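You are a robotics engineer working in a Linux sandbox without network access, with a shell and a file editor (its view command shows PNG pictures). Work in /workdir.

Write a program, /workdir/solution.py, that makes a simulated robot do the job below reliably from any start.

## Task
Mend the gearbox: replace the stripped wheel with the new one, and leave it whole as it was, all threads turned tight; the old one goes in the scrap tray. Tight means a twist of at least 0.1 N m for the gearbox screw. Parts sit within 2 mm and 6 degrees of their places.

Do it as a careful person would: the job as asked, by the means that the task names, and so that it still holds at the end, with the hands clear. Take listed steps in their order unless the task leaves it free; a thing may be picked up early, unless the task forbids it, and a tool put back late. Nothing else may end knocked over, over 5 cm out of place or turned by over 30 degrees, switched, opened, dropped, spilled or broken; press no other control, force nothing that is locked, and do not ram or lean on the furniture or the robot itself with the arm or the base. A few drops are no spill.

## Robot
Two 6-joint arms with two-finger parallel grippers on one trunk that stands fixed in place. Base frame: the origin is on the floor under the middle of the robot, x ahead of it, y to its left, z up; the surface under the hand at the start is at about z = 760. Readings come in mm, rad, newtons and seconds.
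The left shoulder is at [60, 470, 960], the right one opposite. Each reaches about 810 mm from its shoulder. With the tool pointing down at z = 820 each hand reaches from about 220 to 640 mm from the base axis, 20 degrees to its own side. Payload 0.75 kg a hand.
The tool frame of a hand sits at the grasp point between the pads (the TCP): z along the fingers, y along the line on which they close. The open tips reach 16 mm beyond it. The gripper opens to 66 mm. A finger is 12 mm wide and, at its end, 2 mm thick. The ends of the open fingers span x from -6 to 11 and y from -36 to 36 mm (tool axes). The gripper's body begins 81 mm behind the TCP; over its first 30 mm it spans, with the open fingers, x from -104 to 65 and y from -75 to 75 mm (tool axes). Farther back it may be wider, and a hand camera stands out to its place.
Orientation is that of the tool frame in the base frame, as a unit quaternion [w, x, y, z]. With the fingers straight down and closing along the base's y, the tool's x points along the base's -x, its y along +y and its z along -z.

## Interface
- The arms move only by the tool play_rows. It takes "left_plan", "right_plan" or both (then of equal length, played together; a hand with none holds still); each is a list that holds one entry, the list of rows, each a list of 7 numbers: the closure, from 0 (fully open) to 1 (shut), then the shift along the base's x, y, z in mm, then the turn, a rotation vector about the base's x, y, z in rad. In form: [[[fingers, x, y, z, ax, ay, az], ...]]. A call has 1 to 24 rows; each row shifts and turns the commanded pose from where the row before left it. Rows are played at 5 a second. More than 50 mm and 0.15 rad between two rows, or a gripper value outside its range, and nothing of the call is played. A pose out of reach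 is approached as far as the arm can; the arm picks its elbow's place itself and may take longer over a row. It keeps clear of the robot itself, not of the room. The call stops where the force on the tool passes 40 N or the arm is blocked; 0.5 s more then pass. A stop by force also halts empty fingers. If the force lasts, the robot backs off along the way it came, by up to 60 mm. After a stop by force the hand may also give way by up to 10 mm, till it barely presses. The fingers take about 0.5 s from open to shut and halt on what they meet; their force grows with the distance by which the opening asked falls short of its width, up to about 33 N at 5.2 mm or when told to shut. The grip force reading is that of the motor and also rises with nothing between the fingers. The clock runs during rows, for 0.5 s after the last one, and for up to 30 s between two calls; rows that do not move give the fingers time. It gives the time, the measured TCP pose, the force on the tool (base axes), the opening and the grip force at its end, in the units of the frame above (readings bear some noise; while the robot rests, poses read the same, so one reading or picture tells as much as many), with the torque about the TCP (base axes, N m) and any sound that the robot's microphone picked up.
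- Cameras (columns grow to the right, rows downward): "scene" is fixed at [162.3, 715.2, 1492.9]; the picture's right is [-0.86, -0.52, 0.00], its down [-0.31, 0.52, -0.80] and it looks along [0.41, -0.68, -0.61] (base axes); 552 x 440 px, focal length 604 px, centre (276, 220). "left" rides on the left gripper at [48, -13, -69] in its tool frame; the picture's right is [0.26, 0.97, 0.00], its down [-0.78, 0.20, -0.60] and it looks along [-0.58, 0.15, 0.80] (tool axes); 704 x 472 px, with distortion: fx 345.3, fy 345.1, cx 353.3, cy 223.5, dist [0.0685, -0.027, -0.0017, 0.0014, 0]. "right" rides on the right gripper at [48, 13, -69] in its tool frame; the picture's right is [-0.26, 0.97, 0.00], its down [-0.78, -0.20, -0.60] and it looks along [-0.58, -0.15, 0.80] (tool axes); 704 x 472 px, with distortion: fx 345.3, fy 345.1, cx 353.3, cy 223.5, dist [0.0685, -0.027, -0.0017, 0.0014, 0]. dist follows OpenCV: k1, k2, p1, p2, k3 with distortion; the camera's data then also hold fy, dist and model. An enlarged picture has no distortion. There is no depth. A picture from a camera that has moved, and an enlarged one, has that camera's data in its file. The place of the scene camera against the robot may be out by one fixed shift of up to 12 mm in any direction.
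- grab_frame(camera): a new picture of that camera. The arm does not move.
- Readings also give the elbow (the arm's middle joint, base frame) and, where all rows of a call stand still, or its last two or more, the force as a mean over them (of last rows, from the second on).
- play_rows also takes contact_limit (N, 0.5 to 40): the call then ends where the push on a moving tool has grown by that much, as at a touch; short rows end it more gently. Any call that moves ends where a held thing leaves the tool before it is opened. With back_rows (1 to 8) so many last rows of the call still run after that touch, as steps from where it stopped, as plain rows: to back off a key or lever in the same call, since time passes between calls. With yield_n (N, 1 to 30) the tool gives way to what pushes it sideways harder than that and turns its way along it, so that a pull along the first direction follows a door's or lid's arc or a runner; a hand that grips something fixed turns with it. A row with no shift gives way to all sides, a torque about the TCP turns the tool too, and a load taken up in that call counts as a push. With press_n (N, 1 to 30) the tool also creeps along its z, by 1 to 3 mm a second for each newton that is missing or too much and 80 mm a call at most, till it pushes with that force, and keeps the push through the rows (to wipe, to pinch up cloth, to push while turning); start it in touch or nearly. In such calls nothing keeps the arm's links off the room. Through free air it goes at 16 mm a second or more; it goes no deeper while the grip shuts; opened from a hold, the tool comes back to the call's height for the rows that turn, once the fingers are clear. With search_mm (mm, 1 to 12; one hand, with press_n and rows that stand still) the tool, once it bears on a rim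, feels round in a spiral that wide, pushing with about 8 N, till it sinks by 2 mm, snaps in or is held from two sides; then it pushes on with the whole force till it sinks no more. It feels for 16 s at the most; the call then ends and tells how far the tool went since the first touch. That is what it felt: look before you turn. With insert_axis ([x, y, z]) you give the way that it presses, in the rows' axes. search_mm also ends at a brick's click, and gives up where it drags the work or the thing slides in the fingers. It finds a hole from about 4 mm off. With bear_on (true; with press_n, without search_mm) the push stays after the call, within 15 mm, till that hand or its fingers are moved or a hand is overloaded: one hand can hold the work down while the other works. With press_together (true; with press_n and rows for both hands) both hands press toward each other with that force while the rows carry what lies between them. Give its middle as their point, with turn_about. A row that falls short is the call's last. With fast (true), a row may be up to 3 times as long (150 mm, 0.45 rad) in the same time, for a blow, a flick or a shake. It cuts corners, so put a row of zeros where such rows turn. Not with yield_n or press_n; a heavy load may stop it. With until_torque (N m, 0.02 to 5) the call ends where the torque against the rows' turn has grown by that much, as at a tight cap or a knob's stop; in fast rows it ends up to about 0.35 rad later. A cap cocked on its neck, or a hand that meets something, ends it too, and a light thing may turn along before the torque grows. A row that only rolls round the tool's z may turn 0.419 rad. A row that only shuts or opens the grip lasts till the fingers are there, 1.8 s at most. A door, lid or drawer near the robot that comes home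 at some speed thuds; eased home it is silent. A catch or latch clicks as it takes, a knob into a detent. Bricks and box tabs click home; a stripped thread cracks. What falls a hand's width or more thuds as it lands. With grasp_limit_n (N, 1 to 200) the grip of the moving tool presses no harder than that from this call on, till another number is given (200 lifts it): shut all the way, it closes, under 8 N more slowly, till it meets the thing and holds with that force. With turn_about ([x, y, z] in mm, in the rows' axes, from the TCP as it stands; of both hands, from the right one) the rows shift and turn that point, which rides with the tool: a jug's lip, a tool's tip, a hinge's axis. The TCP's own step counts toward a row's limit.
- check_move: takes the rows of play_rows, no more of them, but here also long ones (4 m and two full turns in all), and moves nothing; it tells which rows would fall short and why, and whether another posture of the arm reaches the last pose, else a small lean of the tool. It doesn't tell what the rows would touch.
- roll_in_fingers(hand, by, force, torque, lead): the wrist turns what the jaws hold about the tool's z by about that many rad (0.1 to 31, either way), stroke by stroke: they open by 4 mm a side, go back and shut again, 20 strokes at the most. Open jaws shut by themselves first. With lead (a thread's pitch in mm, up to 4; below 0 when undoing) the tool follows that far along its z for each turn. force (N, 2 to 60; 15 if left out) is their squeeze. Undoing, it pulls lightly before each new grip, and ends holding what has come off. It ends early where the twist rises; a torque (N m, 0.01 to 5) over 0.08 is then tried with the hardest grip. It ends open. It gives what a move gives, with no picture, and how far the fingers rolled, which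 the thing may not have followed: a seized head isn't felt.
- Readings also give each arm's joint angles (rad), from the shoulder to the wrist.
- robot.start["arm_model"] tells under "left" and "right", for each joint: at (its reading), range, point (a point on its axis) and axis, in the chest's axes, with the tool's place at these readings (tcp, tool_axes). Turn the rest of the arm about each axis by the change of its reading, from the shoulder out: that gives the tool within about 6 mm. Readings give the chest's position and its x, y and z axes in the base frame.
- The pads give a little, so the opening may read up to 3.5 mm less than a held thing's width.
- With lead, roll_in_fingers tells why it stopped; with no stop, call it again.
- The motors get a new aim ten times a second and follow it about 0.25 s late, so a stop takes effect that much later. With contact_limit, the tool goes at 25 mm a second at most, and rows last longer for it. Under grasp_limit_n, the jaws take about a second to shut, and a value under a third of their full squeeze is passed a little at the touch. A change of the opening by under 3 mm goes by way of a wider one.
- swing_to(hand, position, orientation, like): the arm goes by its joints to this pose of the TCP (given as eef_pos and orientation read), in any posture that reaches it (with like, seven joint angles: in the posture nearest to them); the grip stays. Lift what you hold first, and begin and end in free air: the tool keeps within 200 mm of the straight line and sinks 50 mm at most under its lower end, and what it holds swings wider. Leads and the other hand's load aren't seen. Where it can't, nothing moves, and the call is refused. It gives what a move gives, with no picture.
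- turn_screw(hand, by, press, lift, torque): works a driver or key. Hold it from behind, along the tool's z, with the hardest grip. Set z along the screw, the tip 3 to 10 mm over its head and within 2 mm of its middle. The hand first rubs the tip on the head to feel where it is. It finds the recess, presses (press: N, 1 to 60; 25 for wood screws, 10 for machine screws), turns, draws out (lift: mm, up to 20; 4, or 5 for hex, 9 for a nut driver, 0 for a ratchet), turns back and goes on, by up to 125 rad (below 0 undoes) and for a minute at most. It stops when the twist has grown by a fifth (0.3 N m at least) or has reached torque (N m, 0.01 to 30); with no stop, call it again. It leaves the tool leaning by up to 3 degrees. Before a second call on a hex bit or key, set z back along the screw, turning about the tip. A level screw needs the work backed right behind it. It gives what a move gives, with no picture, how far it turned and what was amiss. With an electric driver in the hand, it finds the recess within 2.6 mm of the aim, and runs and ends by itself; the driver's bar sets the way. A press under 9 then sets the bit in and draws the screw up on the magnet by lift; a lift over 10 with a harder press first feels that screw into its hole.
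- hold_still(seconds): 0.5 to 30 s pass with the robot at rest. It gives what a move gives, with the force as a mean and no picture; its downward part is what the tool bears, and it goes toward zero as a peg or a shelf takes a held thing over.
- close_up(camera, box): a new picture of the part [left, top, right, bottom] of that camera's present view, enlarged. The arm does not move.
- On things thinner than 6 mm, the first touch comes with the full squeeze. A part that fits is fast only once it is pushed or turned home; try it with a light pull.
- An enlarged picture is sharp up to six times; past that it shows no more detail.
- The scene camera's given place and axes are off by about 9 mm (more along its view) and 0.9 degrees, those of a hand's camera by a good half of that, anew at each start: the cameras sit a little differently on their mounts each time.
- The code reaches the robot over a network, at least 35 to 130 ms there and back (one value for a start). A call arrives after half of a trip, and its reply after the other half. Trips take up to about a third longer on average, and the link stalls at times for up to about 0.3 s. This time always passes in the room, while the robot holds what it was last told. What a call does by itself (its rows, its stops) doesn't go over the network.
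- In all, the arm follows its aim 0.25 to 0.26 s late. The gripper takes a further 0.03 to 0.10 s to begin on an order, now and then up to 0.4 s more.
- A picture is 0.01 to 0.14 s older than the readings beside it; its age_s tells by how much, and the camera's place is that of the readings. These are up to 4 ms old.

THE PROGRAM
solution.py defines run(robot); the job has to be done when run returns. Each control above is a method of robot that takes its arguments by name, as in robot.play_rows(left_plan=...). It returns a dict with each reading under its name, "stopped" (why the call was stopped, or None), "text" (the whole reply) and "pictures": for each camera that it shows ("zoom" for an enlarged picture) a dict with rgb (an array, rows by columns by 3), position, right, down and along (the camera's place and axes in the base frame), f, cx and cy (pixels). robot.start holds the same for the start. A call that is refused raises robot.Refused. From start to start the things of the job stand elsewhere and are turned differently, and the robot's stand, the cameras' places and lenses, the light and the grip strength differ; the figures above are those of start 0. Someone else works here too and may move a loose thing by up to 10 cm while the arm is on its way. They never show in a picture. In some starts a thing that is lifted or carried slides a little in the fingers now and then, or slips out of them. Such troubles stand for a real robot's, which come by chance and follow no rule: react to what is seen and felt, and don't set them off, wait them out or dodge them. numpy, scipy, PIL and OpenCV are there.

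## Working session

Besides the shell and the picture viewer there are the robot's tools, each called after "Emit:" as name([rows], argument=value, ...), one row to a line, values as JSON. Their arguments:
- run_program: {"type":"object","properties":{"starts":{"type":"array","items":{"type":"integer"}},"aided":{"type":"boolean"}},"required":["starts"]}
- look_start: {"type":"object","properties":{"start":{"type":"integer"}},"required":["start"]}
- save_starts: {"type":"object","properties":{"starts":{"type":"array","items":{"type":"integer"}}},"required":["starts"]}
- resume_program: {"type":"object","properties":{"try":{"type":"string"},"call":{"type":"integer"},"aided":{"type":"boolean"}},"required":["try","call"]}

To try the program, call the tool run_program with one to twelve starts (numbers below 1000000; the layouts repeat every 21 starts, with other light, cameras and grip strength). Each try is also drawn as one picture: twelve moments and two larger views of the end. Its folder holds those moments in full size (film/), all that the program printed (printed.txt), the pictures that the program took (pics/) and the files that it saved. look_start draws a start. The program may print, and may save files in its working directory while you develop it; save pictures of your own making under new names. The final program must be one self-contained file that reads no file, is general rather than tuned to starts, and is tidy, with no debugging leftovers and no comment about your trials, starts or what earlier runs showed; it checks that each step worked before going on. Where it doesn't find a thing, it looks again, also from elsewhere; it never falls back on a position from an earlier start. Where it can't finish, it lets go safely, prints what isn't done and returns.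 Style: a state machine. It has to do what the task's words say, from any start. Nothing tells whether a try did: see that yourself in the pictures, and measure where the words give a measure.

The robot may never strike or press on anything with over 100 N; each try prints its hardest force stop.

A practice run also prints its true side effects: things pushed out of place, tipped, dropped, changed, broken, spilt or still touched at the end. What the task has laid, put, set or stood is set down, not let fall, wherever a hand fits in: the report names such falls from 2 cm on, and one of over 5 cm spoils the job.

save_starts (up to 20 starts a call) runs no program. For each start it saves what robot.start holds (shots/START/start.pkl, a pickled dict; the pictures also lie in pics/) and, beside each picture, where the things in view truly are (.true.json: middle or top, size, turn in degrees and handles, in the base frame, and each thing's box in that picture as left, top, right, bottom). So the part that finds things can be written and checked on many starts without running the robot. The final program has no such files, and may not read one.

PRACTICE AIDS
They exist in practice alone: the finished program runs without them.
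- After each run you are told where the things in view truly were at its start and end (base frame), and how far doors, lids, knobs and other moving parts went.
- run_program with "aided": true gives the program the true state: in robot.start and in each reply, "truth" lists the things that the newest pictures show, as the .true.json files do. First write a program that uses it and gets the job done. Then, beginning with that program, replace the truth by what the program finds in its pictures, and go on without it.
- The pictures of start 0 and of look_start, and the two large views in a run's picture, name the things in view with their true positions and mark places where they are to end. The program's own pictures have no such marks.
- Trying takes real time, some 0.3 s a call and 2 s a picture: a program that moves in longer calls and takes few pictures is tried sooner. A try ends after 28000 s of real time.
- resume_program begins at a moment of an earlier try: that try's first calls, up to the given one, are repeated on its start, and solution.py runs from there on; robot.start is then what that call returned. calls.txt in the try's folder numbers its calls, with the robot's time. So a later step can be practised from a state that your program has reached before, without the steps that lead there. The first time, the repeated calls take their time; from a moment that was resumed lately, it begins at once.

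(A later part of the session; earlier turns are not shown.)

```bash
cd /workdir; ls; wc -l src/*.py; cat src/a_geometry.py src/b_vision.py
```

```text
__pycache__
an1.py
an2.py
an3.py
ba0.py
ba1.py
ba2.py
ba3.pkl
ba3.py
ba4.pkl
ba4.py
build.sh
cmdq.py
dev.py
dev_full.py
dv.sh
ed.py
exp_parts.py
fing0.py
fing1.py
fr1.py
fr2.py
fr3.py
geo.py
harness.py
harness_old.py
kin.py
kin1.py
lab0.py
lib.py
m1.py
m10.py
m11.py
m12.py
m13.py
m14.py
m2.py
m3.py
m4.py
m5.py
m6.py
m7.py
m8.py
m9.py
meas.py
mont.py
pics
poses0.pkl
poses1.pkl
r2.py
reach.py
runs
shots
solution.py
src
src_old
src_old2
src_old3
st.py
start0
t1.py
t2.py
t3.py
t4.py
v
viz.py
   77 src/a_geometry.py
  250 src/b_vision.py
  111 src/c_models.py
  376 src/d_arm.py
  160 src/e_screws.py
  333 src/f_job.py
  145 src/g_states.py
 1452 total
from collections import Counter
from copy import copy
from dataclasses import dataclass
from enum import Enum

import cv2
import numpy as np
from scipy.ndimage import gaussian_filter1d
from scipy.spatial.transform import Rotation

inv = np.linalg.inv
norm = np.linalg.norm
UP = np.array([0.0, 0.0, 1.0])


# ---------------------------------------------------------------- rigid frames

def frame(place=(0, 0, 0), turn=(0, 0, 0)):
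    """4 x 4 frame from a place and a rotation vector."""
    result = np.eye(4)
    result[:3, :3] = cv2.Rodrigues(np.array(turn, float))[0]
    result[:3, 3] = place
    return result


def turn_of(matrix):
    return Rotation.from_matrix(matrix[:3, :3]).as_rotvec()


def twist(pose):
    return np.r_[pose[:3, 3], turn_of(pose)]


def step_between(start, end):
    """Shift and turn, in the parent's axes, that take one frame to the other."""
    return np.r_[end[:3, 3] - start[:3, 3], turn_of(end[:3, :3] @ start[:3, :3].T)]


def stepped(pose, step):
    result = frame(turn=step[3:]) @ pose
    result[:3, 3] = pose[:3, 3] + step[:3]
    return result


def raised(pose, height):
    return frame((0, 0, height)) @ pose


def carry(pose, points):
    return np.asarray(points, float) @ pose[:3, :3].T + pose[:3, 3]


def heading(angle):
    return np.array([np.cos(angle), np.sin(angle), 0.0])


def bearing(vector):
    return np.arctan2(vector[1], vector[0])


def yaw_of(pose):
    return bearing(pose[:3, 0])


def tilt_of(pose):
    return np.arccos(min(pose[2, 2], 1))


def wrapped(angle):
    return (angle + np.pi) % (2 * np.pi) - np.pi


def slopes(function, at, step=1e-4):
    """Value and Jacobian of a function."""
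    value = function(at)
    return value, np.column_stack([(function(at + step * e) - value) / step for e in np.eye(len(at))])


# ---------------------------------------------------------------- shapes and pictures

# Logarithms of red to green, of green to blue, and of the brightness against the picture's light parts.
COLOURS = {"light": (0, 0, -0.6), "dark": (0, 0, -1.6), "tan": (0.21, 0.37, -1.0), "brass": (0.22, 0.8, -0.8),
           "red": (0.85, 0, -1.2)}


class Shape:
    """Points on the edges of a thing, and the convex solids with which it hides what lies lower.

    A point's contrast is +1 where the thing is brighter than what lies outside the edge, -1 where
    it is darker, 0 where it may be either; the first holds where the edge is seen from outside.
    """

    def __init__(self):
        self.points, self.along, self.out = np.zeros((3, 0, 3))
        self.contrast = np.zeros((0, 2))
        self.solids = []

    def edge(self, points, along, out, contrast):
        points = np.asarray(points, float)
        self.points = np.vstack([self.points, points])
        self.along = np.vstack([self.along, np.broadcast_to(along, points.shape)])
        self.out = np.vstack([self.out, np.broadcast_to(out, points.shape)])
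        self.contrast = np.vstack([self.contrast, np.broadcast_to(contrast, (len(points), 2))])
        return self

    def line(self, start, end, out, contrast, count):
        start, end = np.array(start, float), np.array(end, float)
        share = (np.arange(count)[:, None] + 0.7) / (count + 0.4)
        return self.edge(start + share * (end - start), (end - start) / norm(end - start), out, contrast)

    def circle(self, centre, radius, contrast, count, arc=(0, 2 * np.pi)):
        out = np.array([heading(a) for a in arc[0] + (np.arange(count) + 0.5) / count * (arc[1] - arc[0])])
        return self.edge(centre + radius * out, np.cross(UP, out), out, contrast)

    def rectangle(self, centre, size, contrast, spacing, angle=0.0):
        for side in range(4):
            out, along = heading(angle + side * np.pi / 2), heading(angle + (side + 1) * np.pi / 2)
            middle, half = centre + out * size[side % 2] / 2, along * (size[1 - side % 2] / 2 - 0.8)
            self.line(middle - half, middle + half, out, contrast, int(2 * norm(half) / spacing) + 1)
        return self

    def solid(self, *points):
        self.solids.append(np.vstack(points))
        return self


def drum(x, y, bottom, top, radius):
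    return np.array([(x, y, z) + radius * heading(a) for z in (bottom, top) for a in np.arange(16) * np.pi / 8])


def box(xs, ys, zs):
    return np.array([(x, y, z) for x in xs for y in ys for z in zs], float)


class View:
    """A picture, the pose of its camera, and the parts of it that something hides."""

    def __init__(self, picture, pose):
        self.rgb = picture["rgb"].astype(np.float32)
        self.gray = self.rgb.mean(axis=2)
        self.focal = np.array([picture["f"], picture.get("fy", picture["f"])])
        self.centre = np.array([picture["cx"], picture["cy"]]) - 0.5
        self.distortion = picture.get("dist", np.zeros(5))
        self.size = np.array(self.gray.shape[::-1])
        self.pose = pose
        self.hidden = np.zeros(self.gray.shape, np.uint8)

    def pixels(self, local):
        x, y = (local[:, :2] / np.maximum(local[:, 2:], 1)).T
        k1, k2, p1, p2 = self.distortion[:4]
        r2 = np.minimum(x * x + y * y, 2.2)
        gain = 1 + k1 * r2 + k2 * r2 * r2
        bent = np.c_[x * gain + 2 * p1 * x * y + p2 * (r2 + 2 * x * x),
                     y * gain + 2 * p2 * x * y + p1 * (r2 + 2 * y * y)]
        return bent * self.focal + self.centre

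    def project(self, points):
        return self.pixels(carry(inv(self.pose), np.reshape(points, (-1, 3))))

    def outline(self, points):
        local = carry(inv(self.pose), points)
        pixels = np.clip(self.pixels(local[local[:, 2] > 3]), -1e4, 1e4)
        return cv2.convexHull(pixels.astype(np.int32)) if len(pixels) > 2 else None

    def hide(self, solids, pose, margin=4):
        for solid in solids:
            hull = self.outline(carry(pose, solid))
            if hull is not None:
                cv2.fillConvexPoly(self.hidden, hull, 1)
                cv2.polylines(self.hidden, [hull], True, 1, 2 * margin)

    def in_red(self):
        """This view with edges only where red meets another colour."""
        view, (red, green, _) = copy(self), self.rgb.transpose(2, 0, 1)
        view.gray = 255 * np.clip(3 * (red - green) / (red + green + 10), 0, 1)
        return view

    def shows(self, points):
        local = carry(inv(self.pose), points)
        pixels = self.pixels(local)
        inside = (local[:, 2] > 10) & np.all((pixels > 4) & (pixels < self.size - 5), axis=1)
        column, row = np.clip(pixels, 0, self.size - 1).astype(int).T
        return inside & (self.hidden[row, column] == 0)

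    def in_sight(self, shape, pose, others=()):
        """Which edge points of the shape neither it nor other solids hide."""
        points = carry(pose, shape.points)
        seen, pixels = self.shows(points), self.project(points)
        for solid in [carry(pose, s) for s in shape.solids] + list(others):
            hull = self.outline(solid)
            if hull is not None and len(hull) > 2:
                corners = hull[:, 0].astype(float)
                sides = np.roll(corners, -1, axis=0) - corners
                normals = np.c_[sides[:, 1], -sides[:, 0]] / norm(sides, axis=1)[:, None]
                outside = (pixels @ normals.T - (corners * normals).sum(axis=1)).max(axis=1) > 2
                seen &= outside | (points[:, 2] > solid[:, 2].max() - 0.5)
        return seen

    def from_above(self, centre, half, grid):
        """The picture laid on a level plane (rows along y, columns along x), and where it holds."""
        steps = np.arange(-half, half + grid / 2, grid)
        x, y = np.meshgrid(steps, steps)
        points = np.c_[x.ravel(), y.ravel(), np.zeros(x.size)] + centre
        pixels = self.project(points).astype(np.float32).reshape(*x.shape, 2)
        return cv2.remap(self.rgb, pixels, None, cv2.INTER_LINEAR), self.shows(points).reshape(x.shape)

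    def colour(self, points):
        """The name of the colour at these points; most of the picture is grey and serves as the standard."""
        column, row = self.project(points[self.shows(points)]).round().astype(int).T
        if not len(row):
            return None
        here, all_over = (np.median(-np.diff(np.log(rgb.reshape(-1, 3) + 5)), axis=0)
                          for rgb in (self.rgb[row, column], self.rgb[::4, ::4]))
        gray = self.rgb.mean(axis=2)
        brightness = np.log((np.median(gray[row, column]) + 5) / (np.percentile(gray, 90) + 5))
        return min(COLOURS, key=lambda name: norm((np.r_[here - all_over, brightness] - COLOURS[name]) * (1, 1, 0.2)))

    def votes(self, shape, pose, half, grid):
        """How well the edges agree with the shape at each level shift of its pose (rows along y)."""
        points, out = carry(pose, shape.points) - pose[:3, 3], shape.out @ pose[:3, :3].T
        steps, rim = int(half / grid), int(np.abs(points[:, :2]).max() / grid) + 2
        levels = np.round(points[:, 2] / grid)
        total = np.zeros((2 * steps + 1,) * 2, np.float32)
        for level in np.unique(levels):
            image, valid = self.from_above(pose[:3, 3] + UP * level * grid, (steps + rim) * grid, grid)
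            image = cv2.GaussianBlur(image, None, 1.0)
            gx, gy = (cv2.Sobel(image, -1, k, 1 - k, scale=1 / 8) / (image + 20) for k in (1, 0))
            power = (gx * gx + gy * gy).mean(axis=2) + 0.015 ** 2
            cosine, sine = valid * (gx * gx - gy * gy).mean(axis=2) / power, valid * (2 * gx * gy).mean(axis=2) / power
            for point, (x, y, _) in zip(points[levels == level], out[levels == level]):
                column, row = np.round(point[:2] / grid).astype(int) + rim
                window = np.s_[row:row + len(total), column:column + len(total)]
                total += (x * x - y * y) * cosine[window] + 2 * x * y * sine[window]
        return total / len(points)

    def likely_places(self, shape, pose, half, grid, count):
        """The best few poses for a shape within a level square, each with its share of the votes."""
        votes, places = self.votes(shape, pose, half, grid), []
        for _ in range(count):
            _, peak, _, spot = cv2.minMaxLoc(votes)
            places.append((peak, frame(np.r_[(np.array(spot) - len(votes) // 2) * grid, 0]) @ pose))
            cv2.circle(votes, spot, 12, -1, -1)
        return places

    def edge_offsets(self, shape, pose, chosen, reach):
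        """For each chosen edge point: how far off the picture's edge lies, and along which normal."""
        points = carry(pose, shape.points[chosen])
        along, out = shape.along[chosen] @ pose[:3, :3].T, shape.out[chosen] @ pose[:3, :3].T
        pixels = self.project(points)
        tangent = self.project(points + 0.05 * along) - pixels
        tangent /= norm(tangent, axis=1)[:, None] + 1e-12
        normal = np.c_[tangent[:, 1], -tangent[:, 0]]
        normal *= np.sign(((self.project(points + 0.05 * out) - pixels) * normal).sum(axis=1))[:, None]
        facing = ((self.pose[:3, 3] - points) * out).sum(axis=1) > 0
        contrast = np.where(facing, *shape.contrast[chosen].T)[:, None]
        pitch = max(0.5, reach / 20)
        steps = np.arange(-np.ceil(reach / pitch) - 4, np.ceil(reach / pitch) + 5) * pitch
        across = pixels[:, None] + steps[None, :, None] * normal[:, None]
        profile = sum(cv2.remap(self.gray, (across + side * tangent[:, None]).astype(np.float32), None,
                                cv2.INTER_LINEAR, borderMode=cv2.BORDER_REPLICATE) for side in (-1.2, 0, 1.2))
        fall = -gaussian_filter1d(profile, max(0.8 / pitch, 1), axis=1, order=1) / pitch
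        fall = np.where(contrast == 0, np.abs(fall), fall * contrast) / (profile.mean(axis=1)[:, None] + 60)
        before, here, after = fall[:, 2:-4], fall[:, 3:-3], fall[:, 4:-2]
        peaks = np.where((here >= before) & (here > after) & (here > 0.012), np.minimum(here, 0.1), 0)
        best = (peaks * np.exp(-(steps[3:-3] / reach) ** 2)).argmax(axis=1)
        a, b, c, strength = (v[np.arange(len(best)), best] for v in (before, here, after, peaks))
        offset = steps[3:-3][best] + 0.5 * pitch * (a - c) / np.minimum(a - 2 * b + c, -1e-9)
        return points, normal, np.where(strength > 0, offset, 1e3), np.minimum(strength / 0.04, 1)


WIDE_SEARCH = (24, 16, 10, 6)


class Fit:
    """Lays a shape on the edges in some views.

    The shape is sought about a pose; it may move by spread @ (six unit normal numbers), a shift
    and a turn in the frame of the pivot.
    """

    def __init__(self, views, shape, pose, spread, pivot=None, others=(), starts=1, reaches=(8, 5)):
        self.views, self.shape, self.others = views, shape, others
        self.guess, self.spread = pose, np.diag(spread) if np.ndim(spread) == 1 else spread
        self.pivot = pose if pivot is None else pivot
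        random = np.random.default_rng(0)
        seeds = [np.zeros(6)] + [random.normal(0, 0.9, 6) for _ in range(starts - 1)]
        tries = [self.descend(seed, reaches) for seed in seeds]
        tries.sort(key=lambda t: -t[0])
        tries = [self.descend(t[1], (min(reaches[-1], 5), 3, 2, 2)) for t in tries[:4]]
        self.score, self.deviation, self.information, self.count, self.share = max(tries, key=lambda t: t[0])
        self.step = self.spread @ self.deviation
        self.pose = self.moved(self.deviation)

    def moved(self, deviation):
        step = self.spread @ deviation
        return self.pivot @ frame(step[:3], step[3:]) @ inv(self.pivot) @ self.guess

    def misses(self, pose, reach):
        """Distances to the pictures' edges, their weights, and their slopes against a step."""
        rows = [np.zeros((0, 8))]
        for view in self.views:
            chosen = view.in_sight(self.shape, pose, self.others)
            if not chosen.any():
                continue
            zoom = np.sqrt(view.focal[0] / 345)
            points, normal, offset, weight = view.edge_offsets(self.shape, pose, chosen, reach * zoom)
            local = carry(inv(view.pose), points)
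            pull = np.c_[normal, -(normal * local[:, :2]).sum(axis=1) / local[:, 2]] * view.focal[0] / local[:, 2:]
            pull = pull @ view.pose[:3, :3].T @ self.pivot[:3, :3] / zoom
            rows.append(np.c_[offset / zoom, weight, pull, np.cross(carry(inv(self.pivot), points), pull)])
        rows = np.vstack(rows)
        return rows[:, 0], rows[:, 1], rows[:, 2:]

    def descend(self, deviation, reaches):
        for reach in reaches:
            offset, weight, slope = self.misses(self.moved(deviation), reach)
            change, scaled, left = np.zeros(6), slope @ self.spread, offset
            for width in (reach / 2, reach / 3, reach / 4, reach / 4):
                near = weight / (1 + (left / width) ** 2) ** 2
                gain = near / (1.5 * width) ** 2
                change = np.linalg.solve(scaled.T * gain @ scaled + np.eye(6), scaled.T * gain @ offset - deviation)
                left = offset - scaled @ change
            deviation = deviation + change
        count = int((np.abs(left) < 1).sum())
        score = near.sum() - 0.25 * len(near) - deviation @ deviation
        return score, deviation, slope.T * gain @ slope, count, count / max(len(left), 1)
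```

```bash
cd /workdir; cat src/c_models.py src/d_arm.py
```

```text
# ---------------------------------------------------------------- the kit and the fingers
# Kit frame: origin on the board's face under the gearbox shaft, x across the board, z up.

BOARD_MIDDLE, BOARD_SIZE = np.array([39.8, -19.9, 0.0]), (259.2, 638.6)
BOARD_THICKNESS = 12.0
TRAY_PLACE = np.array([95.0, -270.0, 4.0])
SCREWDRIVER = (-30.0, -252.0)
EAR_BEARING, EAR_RADIUS, EAR_TOP = np.radians(55), 55.0, 42.5
FIXTURES = [(0, 0, 66), (105, 120, 10), (70, 228, 5)]  # x, y and radius of what stands on the free half of the board
TIP_Z = 16.0


def board_shape():
    shape = Shape().rectangle(BOARD_MIDDLE, BOARD_SIZE, (1, -1), 7)
    for y in (-175, -130):
        shape.circle((-45, y, 14.7), 8, (0, 1), 20).circle((-45, y, 14.7), 2.8, (-1, -1), 8)
    shape.circle((105, 120, 11.8), 9, (0, 1), 20)
    for angle in np.radians([185, 100.1]):
        shape.rectangle(54.25 * heading(angle) + 8.6 * UP, (11.5, 15.8), (0, 1), 2.5, angle)
    for x in (15.8, 87.9):
        shape.rectangle((x, -125, 31.8), (10, 29.9), (0, 1), 3)
    shape.rectangle((52.8, -180.2, 31.8), (20.2, 10.2), (0, 1), 3)
    shape.solid([(52 + 30 * np.cos(a), y, 31 + 30 * np.sin(a)) for a in np.arange(16) * np.pi / 8 for y in (-165, -40)])
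    shape.solid(drum(0, 0, 0, 42, 46), drum(0, 0, 42, 53, 40)).solid(drum(0, 0, 53, 70, 13))
    for side in (-1, 1):
        shape.solid(drum(*(side * EAR_RADIUS * heading(EAR_BEARING))[:2], 0, 47, 11))
    shape.solid(drum(*SCREWDRIVER, 0, 30, 13), drum(*SCREWDRIVER, 50, 98, 24))
    return shape.solid(box(TRAY_PLACE[0] + np.array([-53, 53]), TRAY_PLACE[1] + np.array([-55, 55]), (0, 26)))


def finger_shape(gap):
    """The outlines of both fingers as the hand's camera sees them, in the tool frame."""
    shape = Shape()
    for side in (-1, 1):
        mirror, tip = np.array([1, side, 1]), np.array([0, gap / 2, TIP_Z])
        for start, end, out, count in (((9.01, 1.59, 0), (13.04, 11.93, -22), (0, 1, 1), 24),
                                       ((-0.97, 0, 0), (9.01, 0, 0), (0, -1, 0), 16),
                                       ((-0.97, 0, 0), (-15.41, 4, -40), (0, -1, 0), 24)):
            shape.line(mirror * (tip + start), mirror * (tip + end), mirror * out, (-1, -1), count)
    return shape


def finger_solids(gap):
    solids = []
    for side in (-1, 1):
        ys = side * (gap / 2 + np.array([0, 1.6, 3, 24, 52]))
        solids.append(np.vstack([box((-1, 9), ys[:2], (TIP_Z,)), box((-18, 17.5), ys[2:4], (-30,))]))
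        solids.append(np.vstack([box((-18, 17.5), ys[2::2], (-25,)), box((-28, 22), ys[2::2], (-50,))]))
    return solids


def housing_shape():
    """The open gearbox, in a frame under its shaft whose x axis points at a screw."""
    shape = Shape().circle(40 * UP, 45.75, (0, 0), 64).circle(40 * UP, 41.8, (0, 0), 48)
    shape.circle(52.2 * UP, 3.4, (0, 0), 12).circle(50 * UP, 5.05, (0, 0), 16)
    for side in (-1, 1):
        boss = (side * EAR_RADIUS, 0, 39.6)
        shape.circle(boss, 8.8, (0, 0), 12, arc=np.array([-1.2, 1.2]) + (side < 0) * np.pi)
        shape.circle(boss, 2.95, (-1, -1), 12)
    return shape


def cover_shape():
    shape = Shape().circle(18.2 * UP, 39.8, (0, 0), 64).circle(35.3 * UP, 12.3, (0, 0), 24)
    for side in (-1, 1):
        shape.circle(9 * UP, 45.7, (0, 0), 32, arc=np.array([0.2, np.pi - 0.2]) + (side < 0) * np.pi)
        shape.circle((side * EAR_RADIUS, 0, 8.8), 8.8, (0, 0), 20, arc=np.array([-1.9, 1.9]) + (side < 0) * np.pi)
    return shape.solid(drum(0, 0, 9, 18.2, 39.8)).solid(drum(0, 0, 18, 35.3, 14))


def wheel_shape():
    shape = Shape().circle(13.9 * UP, 30.25, (-1, -1), 72).circle(27.5 * UP, 5.3, (-1, -1), 20)
    return shape.circle(27.5 * UP, 11.95, (0, 0), 28).solid(drum(0, 0, 14, 27.5, 12))


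def ring_shape():
    shape = Shape().circle(4.5 * UP, 15, (0, 0), 48).circle(4.7 * UP, 5.7, (0, 0), 20)
    return shape.circle(0.4 * UP, 15, (0, 0), 32).solid(drum(0, 0, 0, 4.5, 13.6))


def head_shape():
    """A screw's head, in a frame on its top."""
    return Shape().circle(0 * UP, 4.5, (0, 0), 40).circle(-UP, 5.5, (0, 0), 32).circle(0 * UP, 3.25, (0, 0), 20)


@dataclass(frozen=True, eq=False)
class Part:
    """A loose thing, in a frame under its middle."""
    name: str
    shape: Shape
    face: tuple  # radius and height of a circle on which its colour shows
    colour: str
    footprint: tuple = ()  # x and radius of discs that cover it
    height: float = 0.0
    tips: float = 0.0  # how high the fingertips stand when they hold it
    width: float = 0.0  # between the fingers
    seat: float = 0.0  # height of its bottom in the gearbox
    entry: float = 0.0  # how far above the seat it first meets the gearbox
    symmetry: int = 72


BOARD, HOUSING, HEAD = board_shape(), housing_shape(), head_shape()
COVER = Part("cover", cover_shape(), (27, 18), "dark", ((0, 46), (-EAR_RADIUS, 10), (EAR_RADIUS, 10)),
             height=35, tips=21, width=27, seat=34, entry=12, symmetry=2)
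RING = Part("thrust ring", ring_shape(), (10.5, 5), "brass", ((0, 22),),
            height=5, tips=-0.5, width=28.5, seat=42, entry=10)
WHEEL = dict(footprint=((0, 37),), height=28, tips=15.5, width=22.8, seat=14, entry=38)
OLD_WHEEL = Part("stripped wheel", wheel_shape(), (21, 14), "tan", **WHEEL)
NEW_WHEEL = Part("new wheel", wheel_shape(), (21, 14), "light", **WHEEL)
TRAY = Part("scrap tray", Shape().rectangle(22 * UP, (104, 109.5), (1, 1), 3), (47, 12), "red", height=22)

# ---------------------------------------------------------------- one arm with its camera

class Trouble(Exception):
    """A step did not work out."""


JOINTS = [0, 1, 3, 4, 5, 6]
TOOL_DOWN = np.diag([-1.0, 1.0, -1.0, 1.0])
FULL_GAP = 66.0
TIP = np.array([4.0, 0.0, TIP_Z])
TRAVEL_HEIGHT = 135.0
DEAD_BAND = np.array([4.5, 13, 10, 4, 3, 5]) * 1e-3
SAG = np.array([1, 19, 9, 0, 1, 1]) * 1e-3
USUAL_LEAD = np.outer([-1, 1], DEAD_BAND) - SAG
SHOULDER, ELBOW, ROLL = 1, 2, 5
FINE = [SHOULDER, 3, 4]  # the joints that make small moves well
EARLY = [0, ELBOW, 3, ROLL]  # the joints that come home before the hand goes down
READING_WEIGHT = (0.0005 / np.array([.15, .15, .15, .001, .001, .001])) ** 2
# What is unknown about an arm: joint offsets, the camera's seat on the hand, the kit's pose.
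OFFSETS, MOUNT, KIT = slice(0, 6), slice(6, 12), slice(12, 18)
DOUBT = np.array([.015, .015, .02, .035, .035, .05, 5, 5, 5, .008, .008, .008, 25, 25, 5, .005, .005, .04])
SCATTER = np.array([.3, .3, .3, .002, .002, .002])


def camera_pose(picture):
    axes = np.column_stack([picture["right"], picture["down"], picture["along"]])
    return frame(picture["position"], turn_of(axes))


class Arm:
    """Moves one hand to poses in the kit frame; pictures of the board teach it where it truly is."""

    def __init__(self, robot, name):
        self.robot, self.name, self.side = robot, name, 1 if name == "left" else -1
        start, model = robot.start, robot.start["arm_model"][name]
        chest = np.array(start["chest position"], float)
        self.zero = np.array(model["at"])[JOINTS]
        self.limits = np.array(model["range"])[JOINTS]
        self.pivots = np.array(model["point"])[JOINTS] + chest
        self.axes = np.array([axis / norm(axis) for axis in np.array(model["axis"])[JOINTS]])
        self.home = frame(np.array(model["tcp"]) + chest, turn_of(np.array(model["tool_axes"]).T))
        self.take(start)
        self.aim, self.opening = self.read, FULL_GAP
        self.first_picture = start["pictures"][name]
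        self.given_mount = inv(self.read) @ camera_pose(self.first_picture)
        self.lead = USUAL_LEAD.copy()
        self.forget()

    def forget(self):
        """Drop all that pictures have taught; till the kit is found, its frame is that of the base."""
        self.rough_kit = np.eye(4)
        self.errors, self.covariance = np.zeros(18), np.diag(DOUBT ** 2)
        self.sightings = []

    # -- kinematics

    def take(self, reply):
        w, x, y, z = reply[self.name + "_orientation"]
        self.reply = reply
        self.read = frame(reply[self.name + "_eef_pos"], Rotation.from_quat([x, y, z, w]).as_rotvec())
        self.gap = reply[self.name + "_finger_gap"]
        coarse = np.array(reply[self.name + "_joint angles"])[JOINTS]
        tool, jacobian = self.forward(coarse)
        weighted = jacobian.T * READING_WEIGHT
        self.joints = coarse + np.linalg.solve(weighted @ jacobian + np.eye(6), weighted @ step_between(tool, self.read))

    def forward(self, joints):
        """The tool's pose as it would be read, and its Jacobian."""
        link, pivots, axes = np.eye(4), [], []
        for pivot, axis, angle in zip(self.pivots, self.axes, joints - self.zero):
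            pivots.append(carry(link, pivot))
            axes.append(link[:3, :3] @ axis)
            joint = frame(turn=axis * angle)
            joint[:3, 3] = pivot - joint[:3, :3] @ pivot
            link = link @ joint
        tool = link @ self.home
        return tool, np.c_[np.cross(axes, tool[:3, 3] - np.array(pivots)), axes].T

    def solve(self, read, joints):
        scale = np.array([1, 1, 1, 200, 200, 200])
        for _ in range(40):
            tool, jacobian = self.forward(joints)
            miss, jacobian = step_between(tool, read) * scale, jacobian * scale[:, None]
            if np.abs(miss).max() < 0.002:
                break
            change = np.linalg.solve(jacobian.T @ jacobian + 4 * np.eye(6), jacobian.T @ miss)
            joints = joints + change * min(1, 0.3 / np.abs(change).max())
            joints[ELBOW] = max(joints[ELBOW], 0.1)
        return joints

    def base(self, errors):
        """The base frame as seen from the kit."""
        return inv(self.rough_kit @ frame(errors[KIT][:3], errors[KIT][3:]))

    def mount(self, errors):
        return self.given_mount @ frame(errors[MOUNT][:3], errors[MOUNT][3:])

    def true_tool(self, joints, errors):
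        return self.base(errors) @ self.forward(joints + errors[OFFSETS])[0]

    def true_camera(self, joints, errors):
        return self.true_tool(joints, errors) @ self.mount(errors)

    @property
    def tool(self):
        return self.true_tool(self.joints, self.errors)

    @property
    def shoulder(self):
        return carry(self.base(self.errors), self.pivots[1])

    def joints_for(self, tool):
        """Joint readings that put the tool at a pose in the kit frame."""
        goal = inv(self.base(self.errors)) @ tool
        outward = bearing(goal[:3, 3] - self.pivots[1])
        swing = wrapped(outward - bearing(self.home[:3, 3] - self.pivots[1])) * self.axes[0, 2]
        roll = wrapped(outward - bearing(goal[:3, 1]) + np.pi / 2) * (self.axes[5] @ self.home[:3, 2])
        guess = np.array([self.zero[0] + swing, 0.7, 1.1, 0.0, 1.3, roll])
        return self.solve(goal, guess) - self.errors[OFFSETS]

    def nudged(self, joints, shift):
        """These joints with the fingertips shifted a little by shoulder and wrist; near full stretch the elbow sticks."""
        slope = slopes(lambda at: carry(self.true_tool(at, self.errors), TIP), joints)[1]
        return joints + np.linalg.solve(slope[:, FINE], shift) @ np.eye(6)[FINE]

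    def rolled(self, angle, pivot):
        """Joints that turn the tool about a point in its frame, counter-clockwise from above, and bear down lightly."""
        joints = self.joints.copy()
        joints[ROLL] -= angle * (self.axes[ROLL] @ self.home[:3, 2])
        joints = self.nudged(joints, carry(self.tool - self.true_tool(joints, self.errors), pivot))
        joints[SHOULDER] = self.joints[SHOULDER] + 0.006
        return joints

    def reaches(self, tool, bend):
        joints = self.joints_for(tool)
        within = np.all((joints > self.limits[:, 0] + 0.11) & (joints < self.limits[:, 1] - 0.11))
        return within and joints[ELBOW] > bend

    def azimuth(self, point):
        return bearing(np.asarray(point) - self.shoulder)

    def distance(self, point):
        return norm((np.asarray(point) - self.shoulder)[:2])

    def least_lean(self, poses_at):
        """The least outward lean of the fingers with which the arm comfortably reaches the poses for that lean."""
        for lean in np.radians(np.arange(10, 46, 2.5)):
            if all(self.reaches(pose, bend=0.8 - 0.5 * lean) for pose in poses_at(lean)):
                return lean
        raise Trouble(f"the {self.name} arm does not reach there")

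    # -- motion

    def play(self, steps, gap=None):
        """Command read poses, and finger gaps given as plain numbers, one after the other. Tells why it stopped, if it did."""
        rows, last = [], self.aim
        self.opening = self.opening if gap is None else gap
        for step in steps:
            self.opening, pose = (step, last) if np.isscalar(step) else (self.opening, step)
            way = step_between(last, pose)
            count = int(max(norm(way[:3]) / 45, norm(way[3:]) / 0.42, norm(np.cross(way[3:], pose[:3, 2])) / 0.14)) + 1
            rows += [[float(np.clip(1 - self.opening / FULL_GAP, 0, 1)), *(way / count).tolist()]] * count
            last = pose
        for first in range(0, len(rows), 24):
            batch = rows[first:first + 24]
            fast = any(norm(row[4:]) > 0.148 for row in batch)
            self.take(self.robot.play_rows(**{self.name + "_plan": [batch]}, fast=fast))
            if self.reply["stopped"]:
                self.aim = self.forward(self.joints + self.lead.mean(axis=0))[0]
                return self.reply["stopped"]
        self.aim = last
        return None

    def trace(self, path, gap=None, learn=0.0):
        """Move along a path of joints; each joint's command leads it by what its friction takes."""
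        commands, here, last_way = [], self.joints, np.zeros(6)
        middle, half = self.lead.mean(axis=0), (self.lead[1] - self.lead[0]) / 2
        for joints in path:
            if np.isscalar(joints):
                commands.append(joints)
                continue
            way = np.clip((joints - here) / 0.005, -1, 1)
            way = np.where((np.abs(way) < 1) & (way * last_way >= 0) & last_way.any(), last_way, way)
            if np.abs(way - last_way).max() > 0.9:
                commands.append(self.forward(here + middle + 0.8 * half * way)[0])
            commands.append(self.forward(joints + middle + half * way)[0])
            here, last_way = joints, way
        stopped = self.play(commands, gap)
        if learn and not stopped and here[ELBOW] > 0.3:
            miss = np.clip(here - self.joints, -0.01, 0.01) * (np.abs(last_way) == 1)
            self.lead += learn * miss * (0.8 + 0.2 * np.outer([-1, 1], last_way))
            self.lead = np.clip(self.lead, USUAL_LEAD - 0.015, USUAL_LEAD + 0.015)
        return stopped

    def swing_to(self, joints):
        """Go to these joints by an absolute order, after which the commanded pose is known exactly."""
        joints = joints + self.lead.mean(axis=0)
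        aim = self.forward(joints)[0]
        x, y, z, w = Rotation.from_matrix(aim[:3, :3]).as_quat().tolist()
        try:
            self.take(self.robot.swing_to(hand=self.name, position=aim[:3, 3].tolist(), orientation=[w, x, y, z],
                                          like=np.insert(joints, 2, 0).tolist()))
        except self.robot.Refused:
            return False
        self.aim = aim
        return True

    def set_gap(self, gap):
        self.play([gap])

    def lifted(self, joints, height):
        """These joints with the shoulder raised till the tool is at least that high."""
        joints = joints.copy()
        for _ in range(4):
            tool = self.true_tool(joints, self.errors)
            joints[SHOULDER] -= max(height - tool[2, 3], 0) / norm((tool[:3, 3] - self.shoulder)[:2])
        return joints

    def travel(self, tool, gap=None, above=0.0):
        """Go to a pose, or a little above it, by way of the free air over the kit."""
        begin, goal, here = self.joints, self.nudged(self.joints_for(tool), UP * above), self.tool
        height = min(TRAVEL_HEIGHT, max(here[2, 3], tool[2, 3] + above) + norm((tool - here)[:2, 3]) / 2)
        count = int(np.abs((goal - begin) * [14, 14, 10, 9, 9, 3]).max()) + 1
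        over = [self.lifted(begin + (goal - begin) * k / count, height) for k in range(count + 1)]
        if here[2, 3] < height - 15:
            self.go(over[:1])
        self.swing_to(self.joints)
        self.go(over[1:] + [goal], gap=gap, learn=0.6)

    def go(self, path, **options):
        stopped = self.trace(path, **options)
        if stopped:
            raise Trouble(f"the {self.name} arm was stopped: {stopped}")

    def glide(self, *tools, **options):
        """Go through these poses in straight lines."""
        self.go([self.joints_for(tool) for tool in tools], **options)

    def miss(self, tool):
        """The way from the fingertips to where they are in that pose."""
        return carry(tool, TIP) - carry(self.tool, TIP)

    def run_up(self, tool, rise):
        """A path that comes straight down on a pose, each joint always from the same side."""
        goal = self.joints_for(tool)
        above = self.nudged(goal, UP * rise)
        aside = above.copy()
        aside[EARLY] -= 0.012
        return [aside, above, goal]

    def is_at(self, tool, within):
        """Whether the fingertips are within so many mm of that pose, along each of the tool's axes."""
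        return np.all(np.abs(self.miss(tool) @ tool[:3, :3]) < within)

    def come_down(self, tool, rise, within, shift=(0, 0, 0)):
        """Come down, if need be again and again, till the tool is at a pose; gives the shift of the aim that does it."""
        back_up = []
        for gain in (0.7, 0.6, 0.5, 0.4, 0.4, 0.3, 0.3, 0.3):
            self.go(back_up + self.run_up(frame(shift) @ tool, rise))
            miss = self.miss(tool)
            if self.is_at(tool, within):
                return shift + 0.3 * miss
            if miss[2] < -8:
                break
            shift = np.clip(shift + gain * np.clip(miss, -3, 3), -6, 6)
            back_up = [self.nudged(self.joints, UP * rise)]
        raise Trouble(f"the {self.name} hand does not get down to its place")

    def rest_pose(self):
        point = carry(self.base(self.errors), (310, self.side * 340, 1040))
        return hand_pose(point, self.azimuth(point))

    # -- looking

    def picture(self, box_=None):
        if box_ is None:
            return self.robot.grab_frame(camera=self.name)["pictures"][self.name]
        return self.robot.close_up(camera=self.name, box=box_)["pictures"]["zoom"]

    def view_of(self, picture):
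        view = View(picture, self.true_camera(self.joints, self.errors))
        view.hide(finger_solids(self.gap), self.tool)
        return view

    def look(self):
        """A new view, after the board in it has corrected the arm's idea of where it is."""
        view = self.view_of(self.picture())
        self.sight_board(view)
        return view

    def look_closely(self, point, width):
        """An enlarged view of so many pixels' width round a point."""
        whole = View(self.first_picture, self.true_camera(self.joints, self.errors))
        half = whole.size * width / whole.size[0] / 2
        middle = np.clip(whole.project(point)[0], half, whole.size - half)
        return self.view_of(self.picture(np.r_[middle - half, middle + half].astype(int).tolist()))

    def sight_fingers(self, pictures):
        """Find the camera's seat from the open fingers, which stay dark while all else passes by."""
        brightest = dict(pictures[0], rgb=np.max([picture["rgb"] for picture in pictures], axis=0))
        view = View(brightest, self.given_mount)
        fit = Fit([view], finger_shape(FULL_GAP), np.eye(4), DOUBT[MOUNT], pivot=view.pose, starts=60,
                  reaches=WIDE_SEARCH)
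        if fit.share < 0.85:
            return False
        self.learn(None, inv(fit.pose) @ view.pose, fit.information, SCATTER / 3)
        return True

    def sight_board(self, view):
        """Match the board in the present view, and learn from that where the arm is."""
        view.pose = self.true_camera(self.joints, self.errors)
        slope = slopes(lambda errors: twist(inv(view.pose) @ self.true_camera(self.joints, errors)), self.errors)[1]
        spread = np.linalg.cholesky(slope @ self.covariance @ slope.T + np.diag((2 * SCATTER) ** 2))
        doubt = norm(spread[:3]) + 300 * norm(spread[3:])
        starts = int(np.clip(5 * doubt - 20, 1, 200))
        fit = Fit([view], BOARD, np.eye(4), spread, pivot=view.pose, starts=starts,
                  reaches=WIDE_SEARCH if starts > 1 else (8, 5))
        if fit.count < 30 or fit.share < 0.5 or norm(fit.deviation) > 5.5:
            return False
        self.learn(self.joints, inv(fit.pose) @ view.pose, fit.information, SCATTER)
        view.pose = self.true_camera(self.joints, self.errors)
        return True

    def learn(self, joints, camera, information, scatter):
        """Add a measured camera pose (on the hand, if there are no joints) and refit the arm's errors."""
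        root = inv(np.linalg.cholesky(inv(information + 1e-6 * np.eye(6)) + np.diag(scatter ** 2)))
        self.sightings.append((joints, inv(camera), root))

        def misses(errors):
            return np.concatenate([errors / DOUBT] + [
                root @ twist(back @ (self.mount(errors) if at is None else self.true_camera(at, errors)))
                for at, back, root in self.sightings])

        for _ in range(2):
            miss, slope = slopes(misses, self.errors)
            self.covariance = inv(slope.T @ slope)
            self.errors = self.errors - self.covariance @ slope.T @ miss


def hand_pose(point, azimuth, lean=0.0, roll=0.0, grip=(0, 0, 0)):
    """The tool pose with its point `grip` at `point`, the fingers leaning out along the azimuth."""
    leaning = frame(point, UP * azimuth) @ frame(turn=(0, -lean, 0))
    return leaning @ frame(turn=UP * roll) @ TOOL_DOWN @ frame(-np.array(grip, float))


def grasp_pose(point, azimuth, lean):
    """The tool pose that holds a thing upright over a point, the fingertips' lower corner level with it."""
    x = 2.5 + 8 * lean
    return hand_pose(point + UP * (9 - x) * np.sin(lean), azimuth, lean, grip=(x, 0, TIP_Z))


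def find_board(views, height):
    """The kit's rough pose in the base frame: a grey plate on the light table, a red tray in its corner."""
    grid, middle, reach = 6.0, np.array([430.0, 0.0, height]), 64
    plate, red = 0, 0
    for view in views:
        image, valid = view.from_above(middle, 720, grid)
        gray = image.mean(axis=2) / np.percentile(view.gray, 90)
        is_red = image[..., 0] > 1.8 * image[..., 1] + 10
        plate = plate + valid * np.where(gray < 0.6, 1.0, -1.0) * (gray > 0.1)
        red = red + valid * is_red * 1.0
    y, x = np.mgrid[-reach:reach + 1, -reach:reach + 1] * grid
    best = (-np.inf, None)
    for yaw in np.arange(90) * np.pi / 45:
        local = np.stack([x, y, 0 * x], axis=2) @ frame(turn=UP * yaw)[:3, :3]
        beyond = (np.abs(local[..., :2]) - np.array(BOARD_SIZE) / 2).max(axis=2)
        tray = np.abs(local + BOARD_MIDDLE - TRAY_PLACE)[..., :2].max(axis=2) < 60
        layers = ((plate, np.where(beyond < 0, 1.0, -1.0 * (beyond < 40))), (red, 4.0 * tray))
        score = sum(cv2.matchTemplate(a.astype(np.float32), b.astype(np.float32), cv2.TM_CCORR) for a, b in layers)
        _, peak, _, (column, row) = cv2.minMaxLoc(score)
        if peak > best[0]:
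            centre = middle + [(column + reach) * grid - 720, (row + reach) * grid - 720, 0]
            best = (peak, frame(centre, UP * yaw) @ frame(-BOARD_MIDDLE))
    return best[1]
```

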